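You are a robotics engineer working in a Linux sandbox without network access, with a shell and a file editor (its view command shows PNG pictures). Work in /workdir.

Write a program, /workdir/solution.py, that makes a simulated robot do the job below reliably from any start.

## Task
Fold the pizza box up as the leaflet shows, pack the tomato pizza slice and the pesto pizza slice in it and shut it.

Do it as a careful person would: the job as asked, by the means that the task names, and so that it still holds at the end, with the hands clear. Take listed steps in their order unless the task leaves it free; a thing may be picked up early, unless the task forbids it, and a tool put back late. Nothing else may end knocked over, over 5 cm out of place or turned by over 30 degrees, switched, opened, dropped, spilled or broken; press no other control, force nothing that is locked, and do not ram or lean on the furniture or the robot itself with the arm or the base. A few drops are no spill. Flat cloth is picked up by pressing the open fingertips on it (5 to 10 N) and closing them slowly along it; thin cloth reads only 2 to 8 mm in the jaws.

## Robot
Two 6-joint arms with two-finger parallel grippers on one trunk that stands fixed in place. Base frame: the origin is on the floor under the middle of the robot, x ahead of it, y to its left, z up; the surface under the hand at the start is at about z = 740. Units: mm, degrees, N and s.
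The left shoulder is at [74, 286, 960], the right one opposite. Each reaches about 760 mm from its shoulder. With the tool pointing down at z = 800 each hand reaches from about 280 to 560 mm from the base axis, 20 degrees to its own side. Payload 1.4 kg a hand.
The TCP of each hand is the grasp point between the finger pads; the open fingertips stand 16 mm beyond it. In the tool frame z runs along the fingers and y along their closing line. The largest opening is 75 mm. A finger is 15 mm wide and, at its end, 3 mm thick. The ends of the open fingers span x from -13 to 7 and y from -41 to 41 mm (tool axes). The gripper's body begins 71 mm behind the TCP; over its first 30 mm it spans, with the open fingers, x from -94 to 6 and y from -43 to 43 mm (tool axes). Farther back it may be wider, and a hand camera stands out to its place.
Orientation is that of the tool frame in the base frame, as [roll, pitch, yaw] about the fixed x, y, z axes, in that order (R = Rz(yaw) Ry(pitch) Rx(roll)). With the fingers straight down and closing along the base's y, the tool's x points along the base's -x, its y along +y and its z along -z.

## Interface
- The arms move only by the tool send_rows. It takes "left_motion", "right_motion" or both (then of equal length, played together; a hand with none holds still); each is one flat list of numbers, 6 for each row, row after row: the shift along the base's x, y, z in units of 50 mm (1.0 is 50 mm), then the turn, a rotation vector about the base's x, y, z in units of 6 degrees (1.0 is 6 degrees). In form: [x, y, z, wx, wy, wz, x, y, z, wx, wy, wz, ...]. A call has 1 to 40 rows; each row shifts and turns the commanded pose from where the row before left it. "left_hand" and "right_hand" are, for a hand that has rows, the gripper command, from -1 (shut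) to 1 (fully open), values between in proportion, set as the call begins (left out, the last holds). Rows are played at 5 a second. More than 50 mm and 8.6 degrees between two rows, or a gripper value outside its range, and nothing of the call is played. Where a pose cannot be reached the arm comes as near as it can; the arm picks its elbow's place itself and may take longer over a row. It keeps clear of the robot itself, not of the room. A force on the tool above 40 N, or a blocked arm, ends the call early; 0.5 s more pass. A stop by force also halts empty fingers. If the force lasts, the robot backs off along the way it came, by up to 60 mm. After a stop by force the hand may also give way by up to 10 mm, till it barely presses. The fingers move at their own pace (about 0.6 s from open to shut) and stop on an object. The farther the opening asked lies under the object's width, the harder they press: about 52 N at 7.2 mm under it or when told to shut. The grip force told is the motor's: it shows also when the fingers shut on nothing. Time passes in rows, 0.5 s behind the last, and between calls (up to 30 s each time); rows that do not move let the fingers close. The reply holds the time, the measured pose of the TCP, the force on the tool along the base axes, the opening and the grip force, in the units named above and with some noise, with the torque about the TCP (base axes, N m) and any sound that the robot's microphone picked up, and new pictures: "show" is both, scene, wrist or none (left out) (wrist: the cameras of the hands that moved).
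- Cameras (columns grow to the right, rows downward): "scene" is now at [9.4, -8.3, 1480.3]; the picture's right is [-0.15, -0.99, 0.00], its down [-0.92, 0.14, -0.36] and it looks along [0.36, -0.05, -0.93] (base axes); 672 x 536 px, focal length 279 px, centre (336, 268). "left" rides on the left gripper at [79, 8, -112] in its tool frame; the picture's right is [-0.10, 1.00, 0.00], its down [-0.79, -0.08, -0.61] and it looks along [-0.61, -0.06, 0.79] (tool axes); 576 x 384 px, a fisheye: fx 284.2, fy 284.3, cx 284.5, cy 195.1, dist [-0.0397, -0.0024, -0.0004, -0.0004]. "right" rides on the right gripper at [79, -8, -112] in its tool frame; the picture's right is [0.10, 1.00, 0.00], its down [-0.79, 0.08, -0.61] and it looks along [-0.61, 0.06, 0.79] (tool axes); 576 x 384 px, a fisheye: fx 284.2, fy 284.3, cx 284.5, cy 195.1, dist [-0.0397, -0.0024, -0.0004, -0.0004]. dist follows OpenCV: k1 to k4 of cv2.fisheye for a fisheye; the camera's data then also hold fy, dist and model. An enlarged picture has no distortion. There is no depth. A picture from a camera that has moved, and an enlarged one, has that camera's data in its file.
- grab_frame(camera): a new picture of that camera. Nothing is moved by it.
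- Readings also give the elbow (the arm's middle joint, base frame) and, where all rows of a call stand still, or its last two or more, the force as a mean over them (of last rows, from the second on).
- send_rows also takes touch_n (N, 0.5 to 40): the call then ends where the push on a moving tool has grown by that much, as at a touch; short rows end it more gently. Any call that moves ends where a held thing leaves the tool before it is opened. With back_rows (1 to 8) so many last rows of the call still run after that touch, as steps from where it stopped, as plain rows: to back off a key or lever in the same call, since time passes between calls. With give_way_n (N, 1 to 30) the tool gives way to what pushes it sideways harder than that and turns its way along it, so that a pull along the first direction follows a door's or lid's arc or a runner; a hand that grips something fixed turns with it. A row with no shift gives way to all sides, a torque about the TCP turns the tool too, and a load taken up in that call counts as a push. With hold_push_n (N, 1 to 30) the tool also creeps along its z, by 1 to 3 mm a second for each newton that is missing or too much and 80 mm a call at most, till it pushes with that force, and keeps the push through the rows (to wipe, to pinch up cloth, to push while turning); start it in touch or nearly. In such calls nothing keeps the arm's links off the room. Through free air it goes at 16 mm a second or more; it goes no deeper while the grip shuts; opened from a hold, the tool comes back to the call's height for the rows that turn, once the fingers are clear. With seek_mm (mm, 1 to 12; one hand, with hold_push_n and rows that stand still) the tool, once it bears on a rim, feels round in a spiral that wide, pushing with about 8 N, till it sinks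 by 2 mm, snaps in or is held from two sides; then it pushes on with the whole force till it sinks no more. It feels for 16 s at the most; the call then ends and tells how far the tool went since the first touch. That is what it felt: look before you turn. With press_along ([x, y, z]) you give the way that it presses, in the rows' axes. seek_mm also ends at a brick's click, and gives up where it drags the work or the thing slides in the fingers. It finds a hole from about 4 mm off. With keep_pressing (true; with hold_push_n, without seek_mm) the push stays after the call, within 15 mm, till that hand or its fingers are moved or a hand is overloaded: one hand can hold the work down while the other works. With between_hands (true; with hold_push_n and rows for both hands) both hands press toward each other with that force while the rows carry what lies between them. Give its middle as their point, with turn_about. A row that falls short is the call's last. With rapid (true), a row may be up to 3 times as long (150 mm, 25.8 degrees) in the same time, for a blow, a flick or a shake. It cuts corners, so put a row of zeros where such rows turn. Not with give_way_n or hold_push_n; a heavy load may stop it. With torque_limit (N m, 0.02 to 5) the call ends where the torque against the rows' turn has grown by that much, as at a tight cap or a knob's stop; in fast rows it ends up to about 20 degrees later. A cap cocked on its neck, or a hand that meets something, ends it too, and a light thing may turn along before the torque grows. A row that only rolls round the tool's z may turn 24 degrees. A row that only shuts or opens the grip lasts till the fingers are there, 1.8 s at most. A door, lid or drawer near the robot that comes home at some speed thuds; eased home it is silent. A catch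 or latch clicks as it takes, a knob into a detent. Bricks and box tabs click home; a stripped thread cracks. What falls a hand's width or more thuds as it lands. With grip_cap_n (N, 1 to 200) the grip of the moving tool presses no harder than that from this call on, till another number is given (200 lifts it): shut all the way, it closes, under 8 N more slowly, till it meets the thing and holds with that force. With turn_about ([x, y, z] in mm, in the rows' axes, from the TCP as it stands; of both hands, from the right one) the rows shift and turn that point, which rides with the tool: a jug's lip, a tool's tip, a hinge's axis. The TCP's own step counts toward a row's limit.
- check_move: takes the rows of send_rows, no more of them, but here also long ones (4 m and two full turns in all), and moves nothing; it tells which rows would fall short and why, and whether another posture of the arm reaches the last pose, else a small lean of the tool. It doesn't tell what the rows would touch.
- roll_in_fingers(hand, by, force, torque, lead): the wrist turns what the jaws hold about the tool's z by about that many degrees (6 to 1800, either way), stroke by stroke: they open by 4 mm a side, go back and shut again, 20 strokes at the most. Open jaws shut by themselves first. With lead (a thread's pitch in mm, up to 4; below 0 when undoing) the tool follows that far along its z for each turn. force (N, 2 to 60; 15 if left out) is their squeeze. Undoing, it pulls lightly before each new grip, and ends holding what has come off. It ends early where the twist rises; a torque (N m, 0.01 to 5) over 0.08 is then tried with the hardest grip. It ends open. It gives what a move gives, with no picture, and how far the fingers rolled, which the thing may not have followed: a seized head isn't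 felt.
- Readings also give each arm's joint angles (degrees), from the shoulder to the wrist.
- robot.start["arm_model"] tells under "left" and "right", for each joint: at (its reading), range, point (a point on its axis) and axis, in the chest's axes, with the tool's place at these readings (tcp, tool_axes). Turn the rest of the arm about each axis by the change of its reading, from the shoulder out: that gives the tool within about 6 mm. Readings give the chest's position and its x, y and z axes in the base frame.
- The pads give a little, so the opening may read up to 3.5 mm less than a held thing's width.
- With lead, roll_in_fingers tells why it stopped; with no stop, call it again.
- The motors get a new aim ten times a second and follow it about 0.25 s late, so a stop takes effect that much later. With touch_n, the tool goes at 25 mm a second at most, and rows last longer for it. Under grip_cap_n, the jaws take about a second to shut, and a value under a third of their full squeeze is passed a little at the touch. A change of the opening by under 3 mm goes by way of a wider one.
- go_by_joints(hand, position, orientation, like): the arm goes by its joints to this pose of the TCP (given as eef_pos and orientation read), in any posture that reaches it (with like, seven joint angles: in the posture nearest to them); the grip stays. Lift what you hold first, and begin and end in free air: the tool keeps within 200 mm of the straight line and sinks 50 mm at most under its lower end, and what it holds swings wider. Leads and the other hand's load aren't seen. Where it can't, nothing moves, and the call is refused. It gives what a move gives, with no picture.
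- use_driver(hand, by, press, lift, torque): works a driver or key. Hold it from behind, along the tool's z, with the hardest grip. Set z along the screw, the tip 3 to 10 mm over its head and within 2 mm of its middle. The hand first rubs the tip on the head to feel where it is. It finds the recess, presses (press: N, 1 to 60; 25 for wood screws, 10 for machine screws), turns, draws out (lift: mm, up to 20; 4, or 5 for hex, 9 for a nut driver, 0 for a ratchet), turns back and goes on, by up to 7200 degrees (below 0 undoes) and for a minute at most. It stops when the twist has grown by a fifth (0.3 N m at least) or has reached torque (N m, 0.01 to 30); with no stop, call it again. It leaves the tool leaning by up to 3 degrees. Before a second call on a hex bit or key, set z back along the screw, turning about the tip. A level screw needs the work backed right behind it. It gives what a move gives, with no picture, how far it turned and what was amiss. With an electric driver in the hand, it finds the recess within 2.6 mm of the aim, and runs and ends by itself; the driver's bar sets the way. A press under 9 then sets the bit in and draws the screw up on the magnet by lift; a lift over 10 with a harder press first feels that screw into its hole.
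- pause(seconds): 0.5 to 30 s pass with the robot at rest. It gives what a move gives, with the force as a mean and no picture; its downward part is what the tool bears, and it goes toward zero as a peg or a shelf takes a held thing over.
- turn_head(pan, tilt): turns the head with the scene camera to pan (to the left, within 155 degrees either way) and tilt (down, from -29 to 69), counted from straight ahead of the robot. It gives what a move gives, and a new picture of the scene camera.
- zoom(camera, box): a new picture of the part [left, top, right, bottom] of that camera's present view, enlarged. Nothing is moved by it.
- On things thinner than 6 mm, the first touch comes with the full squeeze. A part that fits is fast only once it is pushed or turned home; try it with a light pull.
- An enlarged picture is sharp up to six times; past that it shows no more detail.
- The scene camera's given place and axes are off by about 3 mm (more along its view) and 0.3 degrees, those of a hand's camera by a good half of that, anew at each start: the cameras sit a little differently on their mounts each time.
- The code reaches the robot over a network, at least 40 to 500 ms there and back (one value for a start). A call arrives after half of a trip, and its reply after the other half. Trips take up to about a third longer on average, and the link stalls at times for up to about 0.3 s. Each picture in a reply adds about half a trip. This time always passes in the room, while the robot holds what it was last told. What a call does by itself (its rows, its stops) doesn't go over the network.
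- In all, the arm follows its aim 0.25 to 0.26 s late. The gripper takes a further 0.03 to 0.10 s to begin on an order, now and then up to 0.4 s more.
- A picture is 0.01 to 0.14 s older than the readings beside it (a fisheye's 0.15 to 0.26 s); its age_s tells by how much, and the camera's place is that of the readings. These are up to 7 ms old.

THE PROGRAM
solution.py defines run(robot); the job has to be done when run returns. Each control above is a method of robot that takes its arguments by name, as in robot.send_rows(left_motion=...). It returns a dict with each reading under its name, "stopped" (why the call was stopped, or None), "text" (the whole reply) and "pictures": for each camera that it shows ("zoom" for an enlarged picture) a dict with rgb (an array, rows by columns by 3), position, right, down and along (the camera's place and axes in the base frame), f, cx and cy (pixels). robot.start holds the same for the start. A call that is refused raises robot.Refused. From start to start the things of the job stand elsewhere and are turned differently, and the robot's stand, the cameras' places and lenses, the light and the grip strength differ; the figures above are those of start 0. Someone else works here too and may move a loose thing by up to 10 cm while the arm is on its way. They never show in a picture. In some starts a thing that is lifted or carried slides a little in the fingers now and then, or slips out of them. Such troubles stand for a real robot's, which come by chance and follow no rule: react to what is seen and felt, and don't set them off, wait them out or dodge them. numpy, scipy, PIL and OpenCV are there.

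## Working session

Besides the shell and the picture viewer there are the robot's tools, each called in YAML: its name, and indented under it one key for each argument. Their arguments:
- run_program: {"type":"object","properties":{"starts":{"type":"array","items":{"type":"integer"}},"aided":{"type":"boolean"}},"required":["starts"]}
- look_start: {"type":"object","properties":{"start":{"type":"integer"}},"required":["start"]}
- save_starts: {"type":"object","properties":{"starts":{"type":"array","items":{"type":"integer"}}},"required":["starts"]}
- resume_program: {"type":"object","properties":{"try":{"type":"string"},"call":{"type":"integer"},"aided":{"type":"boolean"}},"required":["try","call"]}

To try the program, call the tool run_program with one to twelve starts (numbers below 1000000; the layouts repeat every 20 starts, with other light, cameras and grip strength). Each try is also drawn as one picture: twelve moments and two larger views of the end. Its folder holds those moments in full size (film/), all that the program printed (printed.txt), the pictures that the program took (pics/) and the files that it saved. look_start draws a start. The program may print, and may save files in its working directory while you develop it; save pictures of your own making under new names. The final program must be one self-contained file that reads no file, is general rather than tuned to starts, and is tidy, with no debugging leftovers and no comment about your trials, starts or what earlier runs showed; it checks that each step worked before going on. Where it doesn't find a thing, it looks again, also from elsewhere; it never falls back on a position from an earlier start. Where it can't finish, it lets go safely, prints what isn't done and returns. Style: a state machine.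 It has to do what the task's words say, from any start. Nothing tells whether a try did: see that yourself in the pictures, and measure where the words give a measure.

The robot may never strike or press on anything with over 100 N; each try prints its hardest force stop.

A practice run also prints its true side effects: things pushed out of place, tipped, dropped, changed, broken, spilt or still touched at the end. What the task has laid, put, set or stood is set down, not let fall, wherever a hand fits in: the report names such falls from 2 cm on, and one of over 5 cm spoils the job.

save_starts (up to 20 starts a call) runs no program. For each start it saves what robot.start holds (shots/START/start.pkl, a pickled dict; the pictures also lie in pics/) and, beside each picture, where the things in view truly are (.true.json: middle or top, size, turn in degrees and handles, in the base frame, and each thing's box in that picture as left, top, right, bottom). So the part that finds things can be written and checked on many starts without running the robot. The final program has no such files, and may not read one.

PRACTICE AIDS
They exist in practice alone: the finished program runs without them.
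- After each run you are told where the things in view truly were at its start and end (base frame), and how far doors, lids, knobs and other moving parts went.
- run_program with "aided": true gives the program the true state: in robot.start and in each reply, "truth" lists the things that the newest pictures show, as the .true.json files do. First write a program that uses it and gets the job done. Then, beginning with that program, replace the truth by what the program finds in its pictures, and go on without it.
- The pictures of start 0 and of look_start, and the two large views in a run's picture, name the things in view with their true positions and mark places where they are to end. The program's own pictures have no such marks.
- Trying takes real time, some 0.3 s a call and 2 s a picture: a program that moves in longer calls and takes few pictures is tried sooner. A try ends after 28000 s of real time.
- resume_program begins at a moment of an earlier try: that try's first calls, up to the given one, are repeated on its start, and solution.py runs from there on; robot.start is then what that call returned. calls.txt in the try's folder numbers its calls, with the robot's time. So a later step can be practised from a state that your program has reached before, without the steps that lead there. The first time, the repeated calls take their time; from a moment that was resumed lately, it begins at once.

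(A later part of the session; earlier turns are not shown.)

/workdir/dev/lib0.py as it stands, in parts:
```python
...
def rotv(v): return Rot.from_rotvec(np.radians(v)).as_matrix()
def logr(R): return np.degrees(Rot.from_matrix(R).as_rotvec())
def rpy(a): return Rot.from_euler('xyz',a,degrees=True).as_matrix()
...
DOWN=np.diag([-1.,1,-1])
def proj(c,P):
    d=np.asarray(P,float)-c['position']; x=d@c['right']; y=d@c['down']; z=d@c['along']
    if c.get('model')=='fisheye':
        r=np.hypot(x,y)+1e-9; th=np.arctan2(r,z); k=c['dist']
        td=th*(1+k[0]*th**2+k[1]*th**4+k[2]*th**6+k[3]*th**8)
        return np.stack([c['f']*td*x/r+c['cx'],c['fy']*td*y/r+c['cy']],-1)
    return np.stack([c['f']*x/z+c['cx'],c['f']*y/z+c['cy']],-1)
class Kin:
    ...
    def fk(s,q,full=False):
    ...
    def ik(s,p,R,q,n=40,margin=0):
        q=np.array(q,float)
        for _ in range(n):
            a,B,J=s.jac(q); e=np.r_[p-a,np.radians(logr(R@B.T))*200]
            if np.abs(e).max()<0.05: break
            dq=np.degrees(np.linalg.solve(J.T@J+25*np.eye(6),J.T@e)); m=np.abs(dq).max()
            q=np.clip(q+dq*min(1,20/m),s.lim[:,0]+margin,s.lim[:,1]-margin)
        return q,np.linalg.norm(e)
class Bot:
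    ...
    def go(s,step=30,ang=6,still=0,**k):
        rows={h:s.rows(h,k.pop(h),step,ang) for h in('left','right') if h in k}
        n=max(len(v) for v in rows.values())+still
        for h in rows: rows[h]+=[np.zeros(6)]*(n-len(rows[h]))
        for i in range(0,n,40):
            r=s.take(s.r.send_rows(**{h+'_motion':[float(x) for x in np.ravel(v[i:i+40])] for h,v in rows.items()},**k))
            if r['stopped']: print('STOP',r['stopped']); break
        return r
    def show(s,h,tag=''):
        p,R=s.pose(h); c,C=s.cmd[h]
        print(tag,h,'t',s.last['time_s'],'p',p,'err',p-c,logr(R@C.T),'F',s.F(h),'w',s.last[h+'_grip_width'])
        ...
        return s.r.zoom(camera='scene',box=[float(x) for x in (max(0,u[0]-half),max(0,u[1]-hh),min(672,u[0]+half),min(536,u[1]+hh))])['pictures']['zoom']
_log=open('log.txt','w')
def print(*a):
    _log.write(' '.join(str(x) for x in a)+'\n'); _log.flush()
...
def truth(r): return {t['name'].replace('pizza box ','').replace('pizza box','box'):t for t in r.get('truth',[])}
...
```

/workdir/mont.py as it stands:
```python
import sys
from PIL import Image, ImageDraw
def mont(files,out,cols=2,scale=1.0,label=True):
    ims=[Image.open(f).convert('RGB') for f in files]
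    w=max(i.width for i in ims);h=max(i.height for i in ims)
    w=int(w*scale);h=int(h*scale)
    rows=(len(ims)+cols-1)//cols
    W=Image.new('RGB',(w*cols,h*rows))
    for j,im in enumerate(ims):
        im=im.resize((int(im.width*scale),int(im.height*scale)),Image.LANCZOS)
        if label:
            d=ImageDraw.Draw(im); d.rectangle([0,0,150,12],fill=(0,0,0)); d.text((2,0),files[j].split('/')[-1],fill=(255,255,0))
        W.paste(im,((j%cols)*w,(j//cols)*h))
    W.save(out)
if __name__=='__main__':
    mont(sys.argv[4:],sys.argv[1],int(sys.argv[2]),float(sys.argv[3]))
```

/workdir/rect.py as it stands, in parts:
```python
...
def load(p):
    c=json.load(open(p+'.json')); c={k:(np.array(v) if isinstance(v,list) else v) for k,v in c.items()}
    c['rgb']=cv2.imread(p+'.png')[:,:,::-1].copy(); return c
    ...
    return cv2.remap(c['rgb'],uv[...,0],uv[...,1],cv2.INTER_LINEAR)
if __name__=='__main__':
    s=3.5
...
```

View /tmp/a.png

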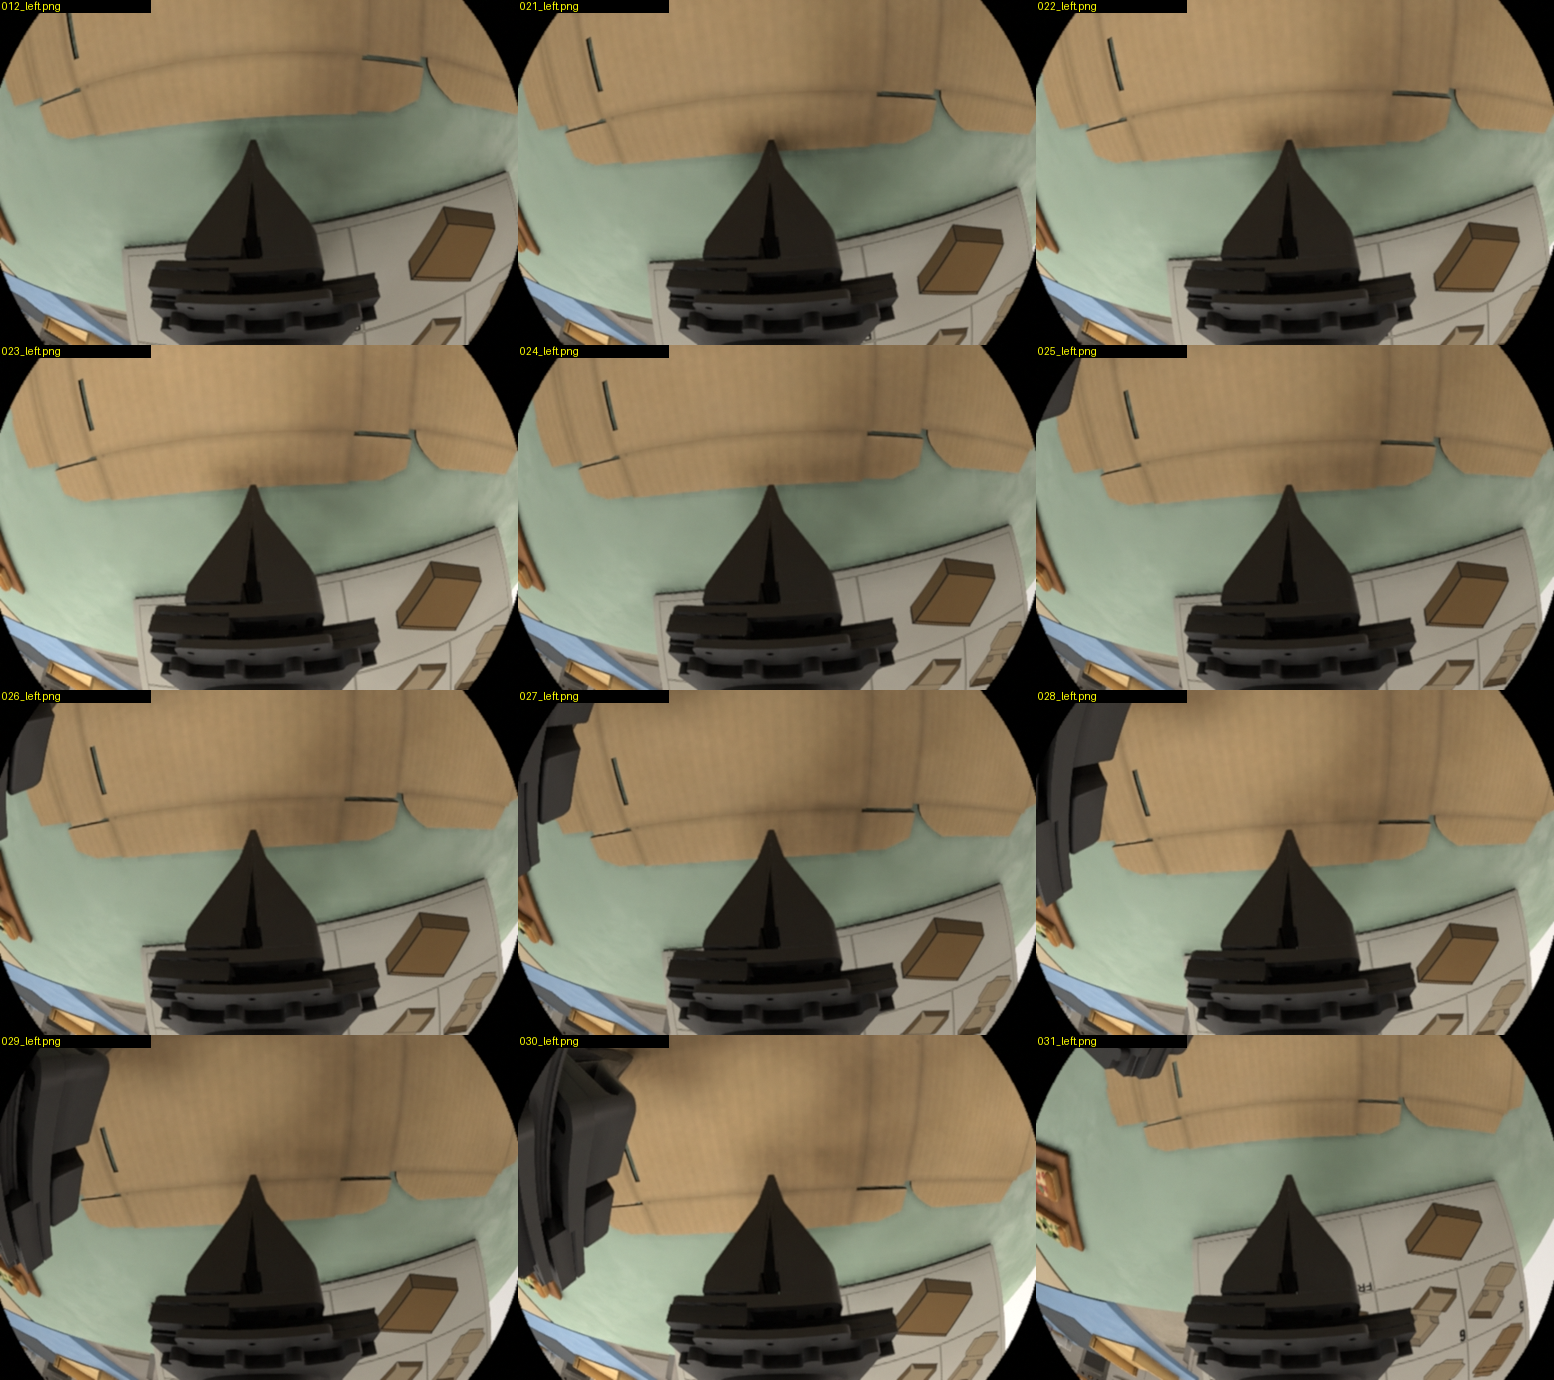

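```bash
cd /workdir; cat > dev/e1.py <<'EOF'
def run(robot):
    b=Bot(robot); b.scene=robot.start['pictures']['scene']
    T=truth(robot.start)['box']; o=np.array(T['centre'][:2]+[740.]); B=rotv([0,0,T['yaw']]); W=lambda *v:o+B@np.array(v,float)
    rng=np.random.default_rng(1); data=[]
    park={'left':[300,480,960],'right':[280,-400,960]}
    b.go(left=[(park['left'],DOWN)],right=[(park['right'],DOWN)])
    for h,n in(('left',30),('right',14)):
        K=Kin(robot.start['arm_model'][h]); q=b.q(h); k=0
        while k<n:
            az=0 if h=='left' else 45
            R=rotv([0,0,az])@rotv([rng.uniform(-25,25),rng.uniform(-30,10),0])@rotv([0,0,rng.uniform(-100,100)])@DOWN
            p=W(rng.uniform(-100,90),rng.uniform(-130,250 if h=='left' else 50),rng.uniform(50,130))
            q1,e=K.ik(p,R,q,margin=5)
            if e>1 or p[0]<260 or np.abs(q1-q).max()>90: continue
            q=q1;k+=1
            r=b.go(**{h:[(p,R)]},still=2,show='wrist'); b.show(h)
            data.append((h,dict(r)))
        b.go(**{h:[(b.cmd[h][0]+[0,0,80],b.cmd[h][1]),(park[h],DOWN)]})
    pickle.dump((robot.start,data),open('data.pkl','wb'))
EOF
cat dev/lib0.py dev/e1.py > solution.py
```

```text
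(no output)
```

run_program:
  starts: [6,9]
  aided: true

```text
start 6: the program ran to its end; ended at 160 s after 47 calls; force stops 0; side effects: none; picture: runs/006_start6/film.png
truly, at the start (base frame, mm): pizza box middle [356.0, 120.0, 741.0], turned 1.0 degrees; tomato pizza slice middle [458.0, -245.0, 763.0], turned -113.0 degrees; pizza box inside top [356.0, 122.0, 743.0], turned 1.0 degrees; pesto pizza slice middle [547.0, -290.0, 763.0], turned -120.0 degrees; pizza box lid flap middle [352.0, 421.0, 741.0], turned to 0.0 degrees (shut 90.0, open 0.0); pizza box lid middle [353.0, 326.0, 741.0], turned to 0.0 degrees (shut 90.0, open 0.0); pizza box right lid wing middle [444.0, 330.0, 741.0], turned to 0.0 degrees (shut 90.0, open 0.0); pizza box left lid wing middle [262.0, 327.0, 741.0], turned to 0.0 degrees (shut 90.0, open 0.0); slim beaker middle [400.0, -790.0, 796.0], turned -90.0 degrees; pizza box back wall middle [354.0, 226.0, 741.0], turned to -0.0 degrees (shut 90.0, open 0.0); pizza box right back ear middle [454.0, 226.0, 741.0], turned to 0.0 degrees (shut 90.0, open 0.0); beaker ring middle [256.0, -839.0, 748.0], turned -82.0 degrees; pizza box left back ear middle [255.0, 223.0, 741.0], turned to 0.0 degrees (shut 90.0, open 0.0); spacer tube middle [430.0, -900.0, 790.0], turned -90.0 degrees; leaflet middle [656.0, 231.0, 873.0], turned -80.0 degrees; serving board middle [502.0, -267.0, 746.0], turned -116.0 degrees
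truly, at the end (base frame, mm): pizza box middle [356.0, 120.0, 741.0], turned 1.0 degrees; tomato pizza slice middle [458.0, -245.0, 763.0], turned -113.0 degrees; pizza box inside top [356.0, 122.0, 743.0], turned 1.0 degrees; pesto pizza slice middle [547.0, -290.0, 763.0], turned -120.0 degrees; pizza box right front ear middle [457.0, 16.0, 741.0], turned to 0.0 degrees (shut 90.0, open 0.0); pizza box front wall middle [358.0, 15.0, 741.0], turned to -0.0 degrees (shut 90.0, open 0.0); pizza box wall top middle [358.0, -7.0, 741.0], turned to 0.0 degrees (shut 90.0, open 0.0); pizza box inner wall middle [358.0, -28.0, 741.0], turned to 0.0 degrees (shut 90.0, open 0.0); pizza box right side middle [456.0, 122.0, 741.0], turned to 0.0 degrees (shut 90.0, open 0.0); pizza box left front ear middle [258.0, 13.0, 741.0], turned to 0.0 degrees (shut 90.0, open 0.0); pizza box left side middle [256.0, 119.0, 741.0], turned to 0.0 degrees (shut 90.0, open 0.0); pizza box lid flap middle [352.0, 421.0, 741.0], turned to 0.0 degrees (shut 90.0, open 0.0); pizza box right back ear middle [454.0, 226.0, 741.0], turned to 0.0 degrees (shut 90.0, open 0.0); pizza box back wall middle [354.0, 226.0, 741.0], turned to -0.0 degrees (shut 90.0, open 0.0); pizza box left lid wing middle [262.0, 327.0, 741.0], turned to 0.0 degrees (shut 90.0, open 0.0); pizza box lid middle [353.0, 326.0, 741.0], turned to 0.0 degrees (shut 90.0, open 0.0)
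truly, parts that move: pizza box lid flap turns from 90 (shut) to 0 (open) degrees: 0 at the start, 0 to 0 on the way, 0 at the end; pizza box lid turns from 90 (shut) to 0 (open) degrees: 0 at the start, 0 to 0 on the way, 0 at the end; pizza box right lid wing turns from 90 (shut) to 0 (open) degrees: 0 at the start, 0 to 0 on the way, 0 at the end; pizza box left lid wing turns from 90 (shut) to 0 (open) degrees: 0 at the start, 0 to 0 on the way, 0 at the end; pizza box back wall turns from 90 (shut) to 0 (open) degrees: -0 at the start, -0 to -0 on the way, -0 at the end; pizza box right back ear turns from 90 (shut) to 0 (open) degrees: 0 at the start, 0 to 0 on the way, 0 at the end; pizza box left back ear turns from 90 (shut) to 0 (open) degrees: 0 at the start, 0 to 0 on the way, 0 at the end; pizza box left side turns from 90 (shut) to 0 (open) degrees: 0 at the start, 0 to 0 on the way, 0 at the end

start 9: the program ran to its end; ended at 143 s after 47 calls; force stops 0; side effects: none; picture: runs/006_start9/film.png
truly, at the start (base frame, mm): pizza box middle [283.0, 131.0, 741.0], turned 10.0 degrees; tomato pizza slice middle [291.0, -133.0, 763.0], turned -141.0 degrees; pizza box inside top [283.0, 132.0, 743.0], turned 10.0 degrees; pesto pizza slice middle [350.0, -214.0, 763.0], turned -148.0 degrees; serving board middle [320.0, -173.0, 746.0], turned -144.0 degrees; pizza box right side middle [382.0, 148.0, 741.0], turned to 0.0 degrees (shut 90.0, open 0.0); pizza box back wall middle [265.0, 235.0, 741.0], turned to -0.0 degrees (shut 90.0, open 0.0); pizza box front wall middle [301.0, 27.0, 741.0], turned to -0.0 degrees (shut 90.0, open 0.0); pizza box left side middle [184.0, 114.0, 741.0], turned to 0.0 degrees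 (shut 90.0, open 0.0); pizza box right back ear middle [364.0, 251.0, 741.0], turned to 0.0 degrees (shut 90.0, open 0.0); pizza box inner wall middle [309.0, -16.0, 741.0], turned to 0.0 degrees (shut 90.0, open 0.0); pizza box wall top middle [305.0, 6.0, 741.0], turned to 0.0 degrees (shut 90.0, open 0.0); pizza box right front ear middle [400.0, 44.0, 741.0], turned to 0.0 degrees (shut 90.0, open 0.0); pizza box left back ear middle [167.0, 217.0, 741.0], turned to 0.0 degrees (shut 90.0, open 0.0); pizza box left front ear middle [203.0, 9.0, 741.0], turned to 0.0 degrees (shut 90.0, open 0.0); pizza box lid middle [248.0, 333.0, 741.0], turned to 0.0 degrees (shut 90.0, open 0.0)
truly, at the end (base frame, mm): pizza box middle [283.0, 131.0, 741.0], turned 10.0 degrees; tomato pizza slice middle [291.0, -133.0, 763.0], turned -141.0 degrees; pizza box inside top [283.0, 132.0, 743.0], turned 10.0 degrees; pesto pizza slice middle [350.0, -214.0, 763.0], turned -148.0 degrees; pizza box right lid wing middle [337.0, 351.0, 741.0], turned to 0.0 degrees (shut 90.0, open 0.0); pizza box lid flap middle [231.0, 427.0, 741.0], turned to 0.0 degrees (shut 90.0, open 0.0); pizza box lid middle [248.0, 333.0, 741.0], turned to 0.0 degrees (shut 90.0, open 0.0); pizza box right back ear middle [364.0, 251.0, 741.0], turned to 0.0 degrees (shut 90.0, open 0.0); pizza box back wall middle [265.0, 235.0, 741.0], turned to -0.0 degrees (shut 90.0, open 0.0); serving board middle [320.0, -173.0, 746.0], turned -144.0 degrees; pizza box right side middle [382.0, 148.0, 741.0], turned to 0.0 degrees (shut 90.0, open 0.0); leaflet middle [650.0, 289.0, 873.0], turned -93.0 degrees; slim beaker middle [400.0, -740.0, 796.0], turned -90.0 degrees; pizza box left side middle [184.0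, 114.0, 741.0], turned to 0.0 degrees (shut 90.0, open 0.0); beaker ring middle [257.0, -789.0, 748.0], turned -82.0 degrees; pizza box right front ear middle [400.0, 44.0, 741.0], turned to 0.0 degrees (shut 90.0, open 0.0)
truly, parts that move: pizza box right side turns from 90 (shut) to 0 (open) degrees: 0 at the start, 0 to 0 on the way, 0 at the end; pizza box back wall turns from 90 (shut) to 0 (open) degrees: -0 at the start, -0 to -0 on the way, -0 at the end; pizza box front wall turns from 90 (shut) to 0 (open) degrees: -0 at the start, -0 to -0 on the way, -0 at the end; pizza box left side turns from 90 (shut) to 0 (open) degrees: 0 at the start, 0 to 0 on the way, 0 at the end; pizza box right back ear turns from 90 (shut) to 0 (open) degrees: 0 at the start, 0 to 0 on the way, 0 at the end; pizza box inner wall turns from 90 (shut) to 0 (open) degrees: 0 at the start, 0 to 0 on the way, 0 at the end; pizza box wall top turns from 90 (shut) to 0 (open) degrees: 0 at the start, 0 to 0 on the way, 0 at the end; pizza box right front ear turns from 90 (shut) to 0 (open) degrees: 0 at the start, 0 to 0 on the way, 0 at the end
```

```bash
cd /workdir; R=$(ls -d runs/* | tail -1); grep -c . $R/log.txt; grep STOP $R/log.txt; P=$R/pics; python3 mont.py /tmp/a.png 2 1.5 $(ls $P/*left.png | tail -n 4)
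```

```text
44
```

View /tmp/a.png

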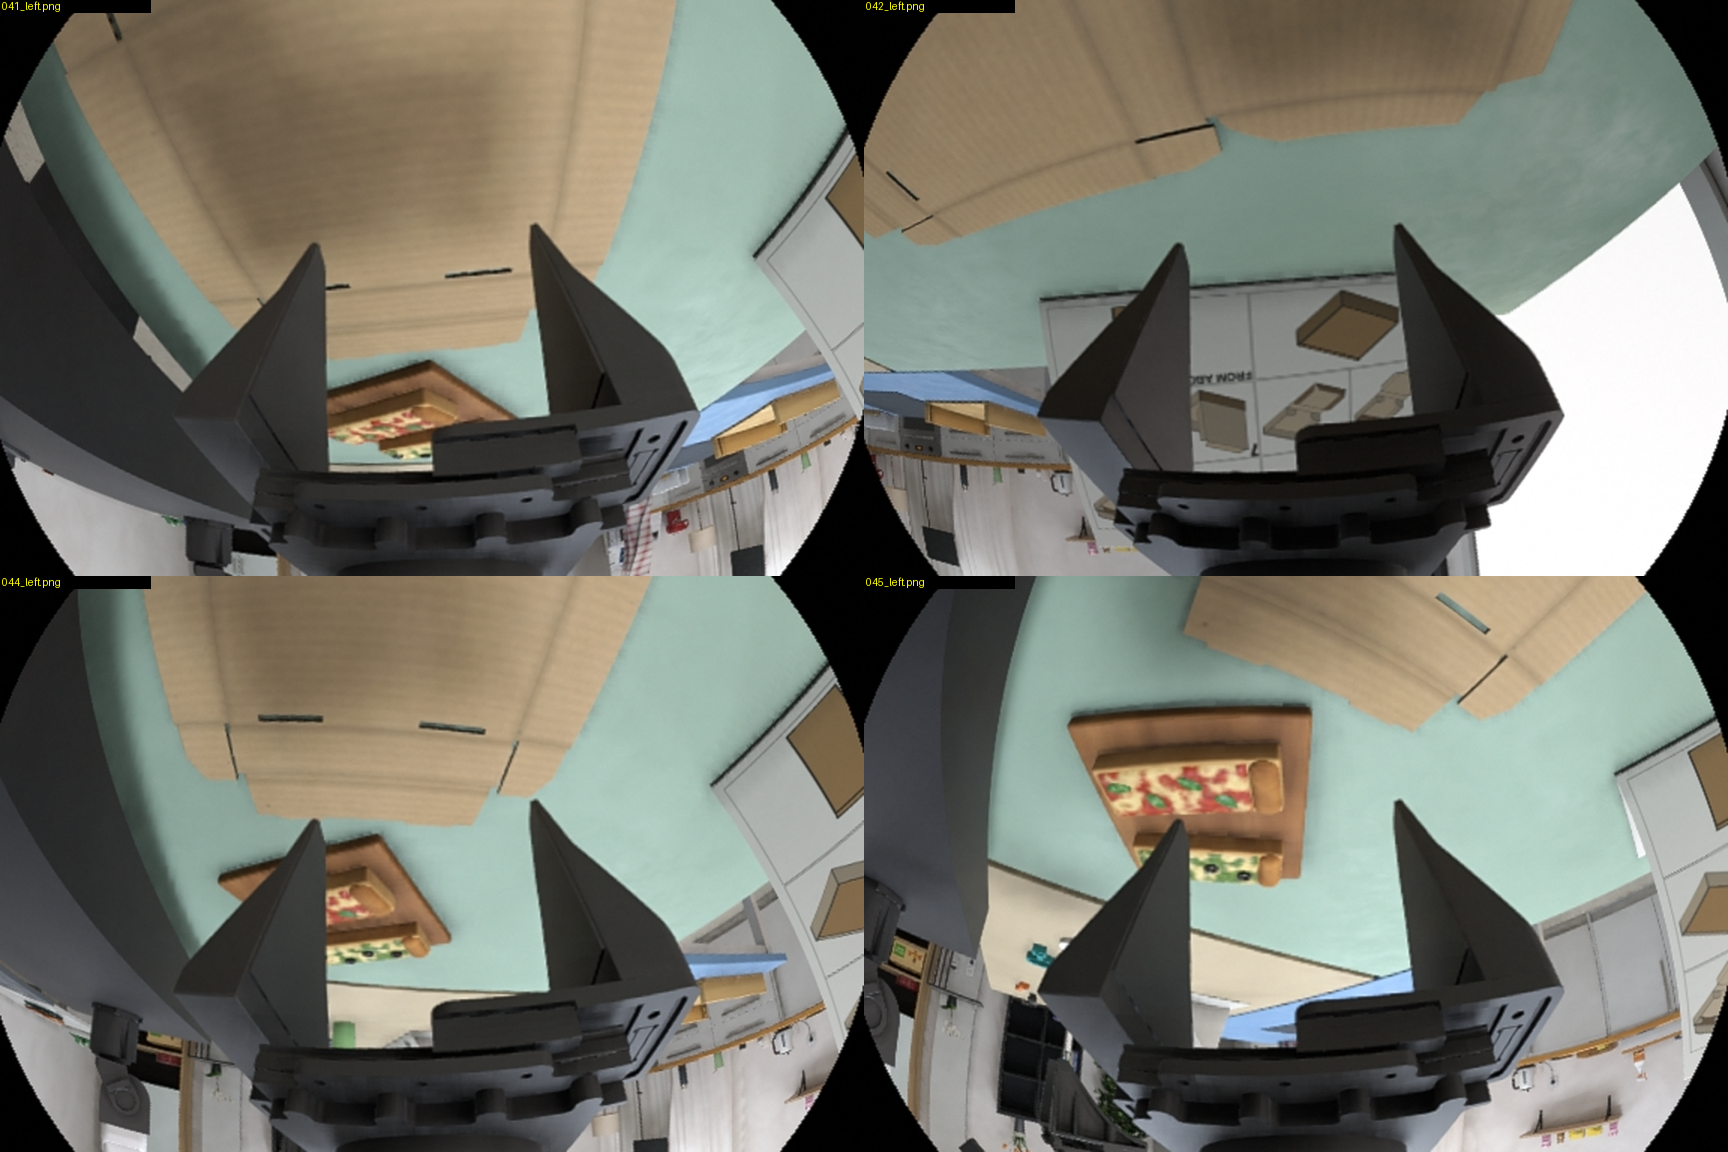

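```bash
cd /workdir; cat > dev/model.py <<'EOF'
from scipy import ndimage
HALF=1.5
def mirror(P): return [(-x,y) for x,y in P[::-1]]
def both(P): return P+mirror(P)
_side=[(81.5,-83.2),(118,-83.2),(118,83.2),(81.5,83.2)]
_fear=[(84,-83.2),(84,-129.3),(106.5,-129.3),(116.2,-110),(116.2,-83.2)]
_bear=[(84,83.2),(116.2,83.2),(116.2,108),(106.5,127.2),(84,127.2)]
_wing=[(77,130),(82,131),(88,135),(95,143.5),(106,161.5),(106,268.3),(77,279.5)]
# name: parent, point on hinge, hinge axis, outline (counter-clockwise)
PANELS={
 'base':(None,None,None,both([(81.5,-86.6),(81.5,86.6)])),
 'side+':('base',(81.5,0),(0,-1),_side),'side-':('base',(-81.5,0),(0,1),mirror(_side)),
 'fear+':('side+',(0,-83.2),(-1,0),_fear),'fear-':('side-',(0,-83.2),(-1,0),mirror(_fear)),
 'bear+':('side+',(0,83.2),(1,0),_bear),'bear-':('side-',(0,83.2),(1,0),mirror(_bear)),
 'front':('base',(0,-86.6),(-1,0),both([(82.5,-123.7),(82.5,-91),(81,-86.6)])),
 'top':('front',(0,-123.7),(-1,0),both([(78,-130.5),(78,-123.7)])),
 'inner':('top',(0,-130.5),(-1,0),both([(26,-164),(28,-167),(60,-167),(62,-164),(75,-164),(78,-130.5)])),
 'back':('base',(0,86.6),(1,0),both([(81,86.6),(81,123.7)])),
 'lid':('back',(0,123.7),(1,0),both([(77,123.7),(77,286.9)])),
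 'wing+':('lid',(77,0),(0,-1),_wing),'wing-':('lid',(-77,0),(0,1),mirror(_wing)),
 'flap':('lid',(0,286.9),(1,0),both([(71.5,286.9),(60.3,315.5)])),
}
SLOTS=[[(26,-81.7),(26,-77),(62.5,-77),(62.5,-81.7)]]; SLOTS.append(mirror(SLOTS[0]))
def inside(P,poly):
    P=np.asarray(P); x,y=P[...,0],P[...,1]; r=np.zeros(x.shape,bool)
    for (a,b),(c,d) in zip(poly,poly[1:]+poly[:1]):
        if b!=d: r^=((b>y)!=(d>y))&(x<(c-a)*(y-b)/(d-b)+a)
    return r
def on_blank(P):
    r=np.zeros(np.shape(P)[:-1],bool)
    for v in PANELS.values(): r|=inside(P,v[3])
    for s in SLOTS: r&=~inside(P,s)
    return r
def samples(gap=4):
    out=[]
    for name,poly in [(n,v[3]) for n,v in PANELS.items()]+[('base',s) for s in SLOTS]:
        for k,(a,b) in enumerate(zip(poly,poly[1:]+poly[:1])):
            a=np.array(a,float);b=np.array(b,float); L=np.linalg.norm(b-a); t=(b-a)/L; nrm=np.array([t[1],-t[0]])
            if L<4.5: continue
            n=max(1,int((L-2)/gap))
            for s in (np.arange(n)+.5)/n*(L-2)+1: out.append((name,tuple(a)+tuple(b),a+t*s,t,nrm))
    return out
EOF
cat > dev/t1.py <<'EOF'
import sys,collections; sys.path.insert(0,'/workdir')
exec(open('/workdir/dev/lib0.py').read().replace("open('log.txt','w')","sys.stdout")); exec(open('/workdir/dev/model.py').read())
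from rect import load
S=samples(); P=np.array([s[2] for s in S]); N=np.array([s[4] for s in S]); Tn=np.array([s[3] for s in S])
keep=~on_blank(P+N*1.0)&~on_blank(P+N*3.5); S=[s for s,k in zip(S,keep) if k]; P,N,Tn=P[keep],N[keep],Tn[keep]
z=lambda A,v:np.c_[A,np.full(len(A),v)]
def track(c,R,t,reach=(30,16,8,4,3,3),prior=(30,6),dof=None):
    """R,t: box frame in camera's base frame"""
    im=c['rgb'].astype(np.float32); im=cv2.GaussianBlur(im,(0,0),0.8)
    f=im[...,0]-im[...,1]; lum=im.max(2); H,Wd=f.shape
    R0,t0=R.copy(),t.copy(); piv=c['position']+c['along']*150
    for r in reach:
      cam=R.T@(c['position']-t)
      facing=((cam[:2]-P)*N).sum(1)>0
      X=z(P,np.where(facing,-HALF,HALF)); Xw=X@R.T+t
      u=proj(c,Xw); tg=proj(c,Xw+z(Tn,0)@R.T*.5)-u; n=np.c_[tg[:,1],-tg[:,0]]; n/=np.linalg.norm(n,axis=1)[:,None]+1e-9
      n*=np.sign(((proj(c,Xw+z(N,0)@R.T*.5)-u)*n).sum(1))[:,None]
      s=np.arange(-r-3,r+3.1,.5); U=(u[:,None]+n[:,None]*s[None,:,None]).astype(np.float32)
      pr=cv2.remap(f,U[...,0],U[...,1],cv2.INTER_LINEAR,borderMode=cv2.BORDER_REPLICATE); L=cv2.remap(lum,U[...,0],U[...,1],cv2.INTER_LINEAR,borderValue=0)
      g=pr[:,:-12]-pr[:,12:]; g1=pr[:,4:-8]-pr[:,8:-4]; Lm=np.minimum(L[:,:-12],L[:,12:])
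      sc=np.where((Lm>55)&(pr[:,12:]<0)&(pr[:,:-12]>3),g1,0); k=np.clip(sc.argmax(1),1,sc.shape[1]-2); i=np.arange(len(k))
      a,b_,c_=g1[i,k-1],g1[i,k],g1[i,k+1]; d=s[6:-6][k]+.5*np.clip(.5*(a-c_)/np.minimum(a-2*b_+c_,-1e-6),-1,1)
      ok=(sc[i,k]>5)&(g[i,k]>14)&((Xw-c['position'])@c['along']>20)&(u[:,0]>3)&(u[:,0]<Wd-3)&(u[:,1]>3)&(u[:,1]<H-3)
      goal=(u*n).sum(1)+d
      for it in range(4):
        Xw=X@R.T+t; u=proj(c,Xw); e=goal-(u*n).sum(1)
        G=np.stack([((proj(c,Xw+v*.1)-u)*n).sum(1)*10 for v in np.eye(3)],1)
        J=np.c_[G,np.cross(Xw-piv,G)*np.pi/180]
        sg=max(.5,r/4/(1+it*.5)); w=ok/(1+(e/sg)**2)**2/sg**2*np.where(facing,.3,1)
        dR=R@R0.T; x0=np.r_[dR@(piv-t0)+t-piv,logr(dR)]; Pm=np.diag([prior[0]**-2.]*3+[prior[1]**-2.]*3)*5
        A=J.T@(J*w[:,None])+Pm; dx=np.linalg.solve(A,J.T@(w*e)-Pm@x0)
        E=rotv(dx[3:]); R=E@R; t=E@(t-piv)+piv+dx[:3]
    good=ok&(np.abs(e)<1)
    return R,t,dict(e=e,ok=ok,good=good,u=u,cov=np.linalg.inv(A)*2,mm=e/np.abs((G*(z(N,0)@R.T)).sum(1)),facing=facing)
if __name__=='__main__':
    acc=collections.defaultdict(list)
    for nm in('006','007','008'):
        c=load(f'/workdir/runs/002_start6/pics/{nm}_zoom')
        R,t,I=track(c,rotv([0,0,.8]),np.array([356,120,741.5]),prior=(5,.5),reach=(20,10,6,4,4))
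        print(t,logr(R),I['good'].sum(),I['ok'].sum())
        for s,o,m,fa in zip(S,I['ok'],I['mm'],I['facing']):
            if o: acc[(s[0],s[1],bool(fa))].append(m)
    for k,v in acc.items(): print(k[0],np.array(k[1]),'F' if k[2] else '',len(v),'%.2f'%np.median(v))
EOF
python3 dev/t1.py
```

```text
[358.5 124.2 740.8] [0.2 0.3 0.7] 349 359
[359.  123.8 739.4] [0.3 0.2 0.7] 190 230
[359.3 125.4 738.4] [ 0.1 -0.1  0.6] 113 160
side+ [118.  -83.2 118.   83.2]  84 -0.02
side- [-118.    83.2 -118.   -83.2] F 82 -0.10
fear+ [  84.   -83.2   84.  -129.3] F 2 -1.38
fear+ [  84.  -129.3  106.5 -129.3]  10 0.16
fear+ [ 106.5 -129.3  116.2 -110. ]  8 -0.44
fear+ [ 116.2 -110.   116.2  -83.2]  12 -0.29
fear- [-116.2  -83.2 -116.2 -110. ] F 12 -0.05
fear- [-116.2 -110.  -106.5 -129.3] F 8 -0.27
fear- [-106.5 -129.3  -84.  -129.3]  10 0.24
fear- [ -84.  -129.3  -84.   -83.2]  2 -0.84
bear+ [116.2  83.2 116.2 108. ]  15 -0.04
bear+ [116.2 108.  106.5 127.2]  12 0.15
bear+ [106.5 127.2  84.  127.2]  15 0.91
bear- [ -84.   127.2 -106.5  127.2]  10 0.25
bear- [-106.5  127.2 -116.2  108. ] F 9 -0.12
bear- [-116.2  108.  -116.2   83.2] F 10 -0.12
bear- [-84.   83.2 -84.  127.2]  2 -0.69
front [ -82.5 -123.7   82.5 -123.7]  2 -0.10
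top [  78.  -130.5   78.  -123.7]  2 0.06
top [ -78.  -123.7  -78.  -130.5] F 2 0.32
inner [  28. -167.   60. -167.]  14 0.02
inner [  62. -164.   75. -164.]  4 0.02
inner [  75.  -164.    78.  -130.5]  14 0.11
inner [ -78.  -130.5  -75.  -164. ] F 14 0.31
inner [ -75. -164.  -62. -164.]  4 0.14
inner [ -60. -167.  -28. -167.]  14 0.10
inner [ -26. -164.   26. -164.]  24 0.02
back [ 81.  123.7 -81.  123.7]  3 1.28
lid [ 77.  123.7  77.  286.9]  7 0.46
lid [ 77.  286.9 -77.  286.9]  4 0.21
lid [-77.  286.9 -77.  123.7] F 4 0.19
wing+ [ 77. 130.  82. 131.] F 3 -0.71
wing+ [ 82. 131.  88. 135.]  3 -0.14
wing+ [ 88.  135.   95.  143.5]  6 0.21
wing+ [ 95.  143.5 106.  161.5]  12 0.19
wing+ [106.  161.5 106.  268.3]  54 -0.09
wing+ [106.  268.3  77.  279.5]  14 0.64
wing- [ -77.   279.5 -106.   268.3]  14 0.48
wing- [-106.   268.3 -106.   161.5] F 52 -0.74
wing- [-106.   161.5  -95.   143.5] F 8 -0.23
wing- [-95.  143.5 -88.  135. ] F 4 -0.09
wing- [-88. 135. -82. 131.] F 2 -0.43
wing- [-82. 131. -77. 130.] F 2 -0.49
flap [ 71.5 286.9  60.3 315.5]  14 0.48
flap [ 60.3 315.5 -60.3 315.5]  58 -0.03
flap [-60.3 315.5 -71.5 286.9] F 14 0.08
base [ 26.  -81.7  26.  -77. ]  2 0.08
base [ 26.  -77.   62.5 -77. ] F 16 -0.37
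base [ 62.5 -77.   62.5 -81.7] F 2 -1.18
base [ 62.5 -81.7  26.  -81.7]  16 0.47
base [-62.5 -81.7 -62.5 -77. ]  2 -0.86
base [-62.5 -77.  -26.  -77. ] F 16 -0.41
base [-26.  -77.  -26.  -81.7] F 2 -0.12
base [-26.  -81.7 -62.5 -81.7]  16 0.44
bear+ [ 84.  127.2  84.   83.2] F 2 -1.75
```

```bash
cd /workdir; sed -i 's/127\.2/127.6/g; s/279\.5/280/; s/(106,268\.3)/(106,268.8)/' dev/model.py
cat > dev/t2.py <<'EOF'
import sys; sys.path.insert(0,'/workdir/dev')
from t1 import *
out={}
for run,yaw in(('006_start6',.75),('006_start9',9.9)):
    st,data=pickle.load(open(f'/workdir/runs/{run}/data.pkl','rb'))
    T=truth(st)['box']; t0=np.array(T['centre'][:2]+[741.5]); R0=rotv([0,0,yaw]); res=[]; ims=[]
    for h,r in data:
        c=r['pictures'][h]
        R,t,I=track(c,R0,t0,reach=(40,30,16,8,4,3,3))
        p=np.array(r[h+'_eef_pos']); Rt=rpy(r[h+'_orientation'])
        E=R0@R.T; pt=E@(p-t)+t0
        sd=np.sqrt(np.diag(I['cov']))
        if run.endswith('6'): print(h[0],np.array(r[h+'_joint angles'])[[0,1,3,4,5,6]].round(0),'dp',pt-p,'dR',logr(E),I['good'].sum(),I['ok'].sum(),'sd %.1f %.2f'%(sd[:3].max(),sd[3:].max()))
        res.append((h,np.array(r[h+'_joint angles'])[[0,1,3,4,5,6]],p,Rt,pt,E@Rt,I['good'].sum(),I['ok'].sum(),sd))
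    out[run]=(st['arm_model'],res)
pickle.dump(out,open('/tmp/cal.pkl','wb'))
EOF
python3 dev/t2.py
```

```text
l [ 29.  55.  61.  71.  87. -42.] dp [ 0.4  0.4 -1.7] dR [ 0.4 -1.   1.9] 141 141 sd 0.7 0.17
l [39. 38. 91. 47. 82. -0.] dp [ 1.1  1.7 -2. ] dR [ 0.5 -0.6  1.9] 153 153 sd 0.4 0.20
l [ 13.  -8. 143.  22.  80.  64.] dp [ 1.1  2.5 -1.2] dR [ 0.1 -0.2  1.8] 207 208 sd 0.4 0.13
l [ 46.  42.  75.  79. 106.  57.] dp [ 2.7  1.7 -2.8] dR [ 0.  -1.9  1.6] 292 294 sd 0.3 0.11
l [ 11.   9. 124.  23.  95.  34.] dp [0.7 1.6 0.3] dR [-0.3 -0.6  1.6] 170 171 sd 0.6 0.17
l [  2.  -6. 141.  34.  67.  -4.] dp [ 0.7  0.8 -1.1] dR [ 0.4 -0.1  1.7] 269 272 sd 0.4 0.08
l [22. 37. 89. 50. 73. 59.] dp [ 0.8  3.4 -3. ] dR [ 0.9 -0.2  1.8] 246 248 sd 0.5 0.17
l [-20.  19. 128.  12.  67.  55.] dp [ 0.9  1.9 -1.2] dR [-0.   0.5  1.6] 105 107 sd 0.8 0.31
l [-13.  13. 137.   3.  73.  21.] dp [ 1.5  2.9 -0.5] dR [-0.5  0.1  1.7] 151 151 sd 0.5 0.22
l [24. 38. 92. 40. 79. 86.] dp [ 0.4  3.9 -2.7] dR [ 0.7 -0.1  1.9] 252 256 sd 0.4 0.18
l [  8.  21. 123.  44. 105.  42.] dp [ 3.1  1.1 -0.8] dR [ 0.6 -1.4  1.5] 145 147 sd 0.3 0.13
l [ 47.   6. 141.  25. 121. 109.] dp [1.4 4.  0.2] dR [-0.5 -1.2  1.8] 211 216 sd 0.3 0.10
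l [ 24.  17. 126.  40. 109.  87.] dp [ 2.   1.7 -0.1] dR [ 0.3 -1.4  1.6] 164 164 sd 0.7 0.19
l [ 59.  31. 102.  59. 120.  14.] dp [ 1.6 -1.2 -3.4] dR [-0.9 -2.3  1.5] 198 198 sd 0.8 0.21
l [ 24.   5. 139.  16. 109.  -4.] dp [1.2 0.  0.3] dR [-0.6 -1.   1.6] 190 190 sd 0.3 0.10
l [ 22.  24. 114.  47.  93.  66.] dp [ 2.3  1.8 -1.4] dR [ 0.7 -1.1  1.5] 207 212 sd 0.2 0.11
l [ 36.   4. 137.   9.  87.  -6.] dp [ 0.8  0.7 -0.3] dR [-0.3 -0.3  2. ] 163 164 sd 1.1 0.24
l [ 17.  30.  93.  65. 112.  77.] dp [ 1.   0.5 -0.6] dR [ 0.5 -1.4  1.1] 175 176 sd 0.6 0.16
l [ 45.  63.  44.  80. 116.   6.] dp [ 0.8  0.8 -2.8] dR [-0.4 -1.9  1.6] 144 145 sd 0.8 0.32
l [ 24.  21. 106.  33.  82. -28.] dp [-0.5  0.6 -0.2] dR [-0.2 -0.1  1.8] 142 143 sd 0.9 0.19
l [ 30.  20. 108.  54.  96.  35.] dp [ 2.2  1.5 -1.4] dR [ 0.3 -1.1  1.8] 271 280 sd 0.3 0.10
l [ -2.  26. 117.  48.  76.  48.] dp [ 2.3  2.1 -2.6] dR [ 1.2 -0.4  1.4] 152 155 sd 0.5 0.23
l [ 46.  68.  39.  73. 107. -12.] dp [-0.6  0.8 -2.3] dR [-0.3 -1.4  1.8] 129 131 sd 0.5 0.29
l [ 34.  22. 113.  41.  84. -60.] dp [-1.3 -1.  -0.9] dR [ 0.3 -0.6  1.7] 134 134 sd 0.8 0.24
l [-13.   3. 138.  21.  68.   3.] dp [1.3 0.9 0.1] dR [0.  0.3 1.7] 205 206 sd 0.4 0.12
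l [  9.  18. 126.  38. 108.  30.] dp [ 2.7  1.9 -0.1] dR [ 0.3 -1.4  1.7] 154 155 sd 0.3 0.12
l [ 6. 40. 88. 59. 68. 12.] dp [ 1.6 -0.1 -2.6] dR [ 1.1 -0.2  1.4] 142 142 sd 1.2 0.22
l [ 29.  12. 126.  11.  81.  66.] dp [ 1.5  3.1 -2.1] dR [ 0. -0.  2.] 180 183 sd 0.5 0.22
l [ -2.  39.  98.  45. 113.  33.] dp [ 1.9  0.8 -0. ] dR [ 0.2 -1.5  1.2] 100 102 sd 0.5 0.31
l [ 35.  20. 124.  13.  84. -44.] dp [-0.2  1.5 -0.2] dR [-0.3 -0.   2. ] 131 131 sd 0.6 0.15
r [ 59.  50.  80.  26. 106. -37.] dp [-0.4 -9.3 -7. ] dR [-0.6  2.  -1.1] 135 154 sd 0.4 0.16
r [ 48.  60.  58.  49. 105.   8.] dp [-2.6 -4.6 -2.9] dR [-0.2  1.8 -1.4] 138 147 sd 0.4 0.16
r [39. 57. 69. 28. 72. 80.] dp [ 0.9 -9.1 -3.1] dR [-0.2  2.2 -0.9] 130 130 sd 0.6 0.38
r [ 49.  60.  56.  50. 109.  34.] dp [ 0.5 -7.5 -4.2] dR [ 0.1  1.5 -1.4] 132 134 sd 0.5 0.26
r [46. 43. 95. 36. 69. 79.] dp [ 3.7 -7.6 -0.8] dR [-0.9  1.9 -1.5] 237 243 sd 0.4 0.10
r [ 46.  26. 102.  50.  81.  68.] dp [ 1.6 -4.5 -0.2] dR [-0.6  1.4 -1.7] 306 311 sd 0.5 0.12
r [ 56.  55.  56.  63. 102.  -1.] dp [-0.2 -6.7 -3.9] dR [-0.5  1.6 -1.8] 264 268 sd 0.3 0.12
r [ 56.  29. 102.  32.  70. -53.] dp [-2.1 -9.3 -2.3] dR [-1.4  2.1 -1.1] 214 234 sd 0.4 0.14
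r [44. 66. 36. 58. 83. 20.] dp [-1.6 -6.4 -2. ] dR [-0.3  2.1 -1.1] 226 229 sd 0.4 0.11
r [ 64.  48.  81.  28. 113.  64.] dp [  2.1 -10.1  -5.7] dR [-0.6  1.5 -1. ] 235 254 sd 0.2 0.07
r [ 53.  51.  62.  53. 104.   1.] dp [-2.4 -5.3 -4.1] dR [-0.2  1.7 -1.2] 231 234 sd 0.4 0.14
r [ 49.  69.  36.  68. 102.  21.] dp [-0.8 -5.1 -2.7] dR [-0.3  1.5 -1.3] 142 145 sd 0.4 0.14
r [ 50.  62.  42.  52.  79. -64.] dp [-3.7 -8.9 -6.4] dR [-0.9  2.4 -1. ] 226 230 sd 0.3 0.11
r [ 48.  62.  39.  71. 103.   8.] dp [-2.1 -3.7 -3.4] dR [-0.1  1.7 -1.4] 234 235 sd 0.5 0.15
```

```bash
cd /workdir; cat > dev/t3.py <<'EOF'
import sys; sys.path.insert(0,'/workdir/dev')
from t1 import *
np.set_printoptions(precision=2)
out=pickle.load(open('/tmp/cal.pkl','rb'))
def feats(K,q):
    p,R,A,P=K.fk(q,True)
    # gravity torques from rough masses
    pts=[(P[1]+P[2])/2,(P[2]+P[3])/2,P[3],P[4],p+R@[-40,0,-90]]; ms=[1.4,1.0,.45,.4,.7]; own=[1,2,3,4,5]
    tau=np.array([sum(m*np.cross(x-P[j],[0,0,-9.81e-3])@A[j] for x,m,o in zip(pts,ms,own) if o>=j) for j in range(6)])
    return p,R,A,P,tau
for run,(am,res) in out.items():
  for h in('left','right'):
    K=Kin(am[h]); rs=[r for r in res if r[0]==h and r[6]>90]
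    print(run,h,len(rs),'fk err',np.abs([K.fk(r[1])[0]-r[2] for r in rs]).max(0))
    for mode in ('off','off+cam','off+cam+sag','off+cam+sag+box','off+cam+sag+box+play'):
        X=[];Y=[]
        for r in rs:
            p,R,A,P,tau=feats(K,r[1]); J=np.vstack([np.cross(A,p-P).T*np.pi/180,A.T])
            cols=[J]; pri=[2.]*6
            if 'cam' in mode: cols+=[np.vstack([R,np.zeros((3,3))]),np.vstack([np.cross(R.T,R@[-79,0,112]).T*np.pi/180,R])]; pri+=[2]*3+[.2]*3
            if 'sag' in mode: cols+=[(J*tau)[:,1:]]; pri+=[.3,.3,1,1,1]
            if 'box' in mode: cols+=[np.array([[1,0,0,0,0,0],[0,1,0,0,0,0],[*np.cross([0,0,1],p-[330,120,0])*np.pi/180,0,0,1]]).T]; pri+=[.5,.5,.3]
            if 'play' in mode: cols+=[(J*np.tanh(tau/.05))[:,3:]]; pri+=[.5]*3
            X.append(np.hstack(cols)); Y.append(np.r_[r[4]-r[2],logr(r[5]@r[3].T)])
        w=np.tile([1/.6]*3+[1/.2]*3,len(rs)); X=np.vstack(X);Y=np.concatenate(Y)
        x=np.linalg.solve((X*w[:,None]**2).T@X+np.diag(np.array(pri)**-2.),(X*w[:,None]**2).T@Y)
        e=(Y-X@x).reshape(-1,6); print('  ',mode,'rms',e.std(0), x if 'play' in mode or mode=='off' else '')
EOF
python3 dev/t3.py
```

```text
006_start6 left 30 fk err [0.62 0.52 0.6 ]
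   off rms [1.13 1.3  0.95 0.22 0.22 0.17] [-0.05 -0.18  0.57 -0.87  0.74  1.71]
   off+cam rms [0.98 1.05 0.72 0.21 0.2  0.18] 
   off+cam+sag rms [0.6  0.94 0.6  0.17 0.2  0.18] 
   off+cam+sag+box rms [0.48 0.98 0.59 0.17 0.17 0.18] 
   off+cam+sag+box+play rms [0.43 0.92 0.57 0.16 0.15 0.16] [ 0.01 -0.78 -0.1  -0.62  0.56  1.94 -0.88  0.61  1.51 -0.07 -0.29 -0.03  0.05  0.14  0.31 -0.87  0.11 -0.27  0.31 -0.21  0.11  0.29  0.52]
006_start6 right 14 fk err [0.53 0.6  0.5 ]
   off rms [1.84 1.94 0.79 0.21 0.2  0.13] [-0.8   0.25  0.19  1.09 -0.95  0.89]
   off+cam rms [1.22 1.12 0.71 0.16 0.15 0.15] 
   off+cam+sag rms [1.1  1.07 0.68 0.19 0.09 0.15] 
   off+cam+sag+box rms [1.01 0.95 0.68 0.13 0.09 0.14] 
   off+cam+sag+box+play rms [1.01 0.95 0.68 0.13 0.09 0.13] [-0.86  0.36  0.14  0.53 -0.82  1.17 -1.18  1.08 -1.64 -0.17 -0.1  -0.01 -0.01  0.07  0.85  0.32  0.07  0.05 -0.19  0.44  0.03 -0.04  0.37]
006_start9 left 30 fk err [0.54 0.51 0.51]
   off rms [0.97 1.78 1.08 0.43 0.22 0.22] [ 0.08  0.43 -0.44  0.28  0.91 -1.07]
   off+cam rms [0.88 1.58 0.98 0.35 0.24 0.21] 
   off+cam+sag rms [0.68 1.51 0.89 0.32 0.23 0.2 ] 
   off+cam+sag+box rms [0.52 1.02 0.84 0.31 0.23 0.21] 
   off+cam+sag+box+play rms [0.57 1.03 0.86 0.27 0.21 0.2 ] [ 0.11 -0.8  -0.17 -0.35  0.93 -0.93 -1.38  0.65 -1.06  0.05  0.15 -0.    0.09  0.15  0.44 -1.07  0.03  2.25 -1.44 -0.1   0.12  0.33  0.16]
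006_start9 right 13 fk err [0.5  0.42 0.52]
   off rms [1.61 2.67 1.59 0.45 0.33 0.16] [ 2.05 -1.88  3.78 -5.58  1.44  3.11]
   off+cam rms [1.41 2.07 1.74 0.48 0.38 0.13] 
   off+cam+sag rms [1.12 1.88 1.12 0.58 0.31 0.14] 
   off+cam+sag+box rms [1.06 1.36 1.1  0.27 0.16 0.15] 
   off+cam+sag+box+play rms [1.07 1.33 1.09 0.26 0.15 0.15] [ 1.94 -3.26  0.12 -4.72  1.39  1.75  1.01 -0.07  5.11 -0.45 -0.5   0.02  0.12  0.55  0.16  0.89  0.08 -1.58 -1.61 -1.41  0.11  0.06  0.43]
```

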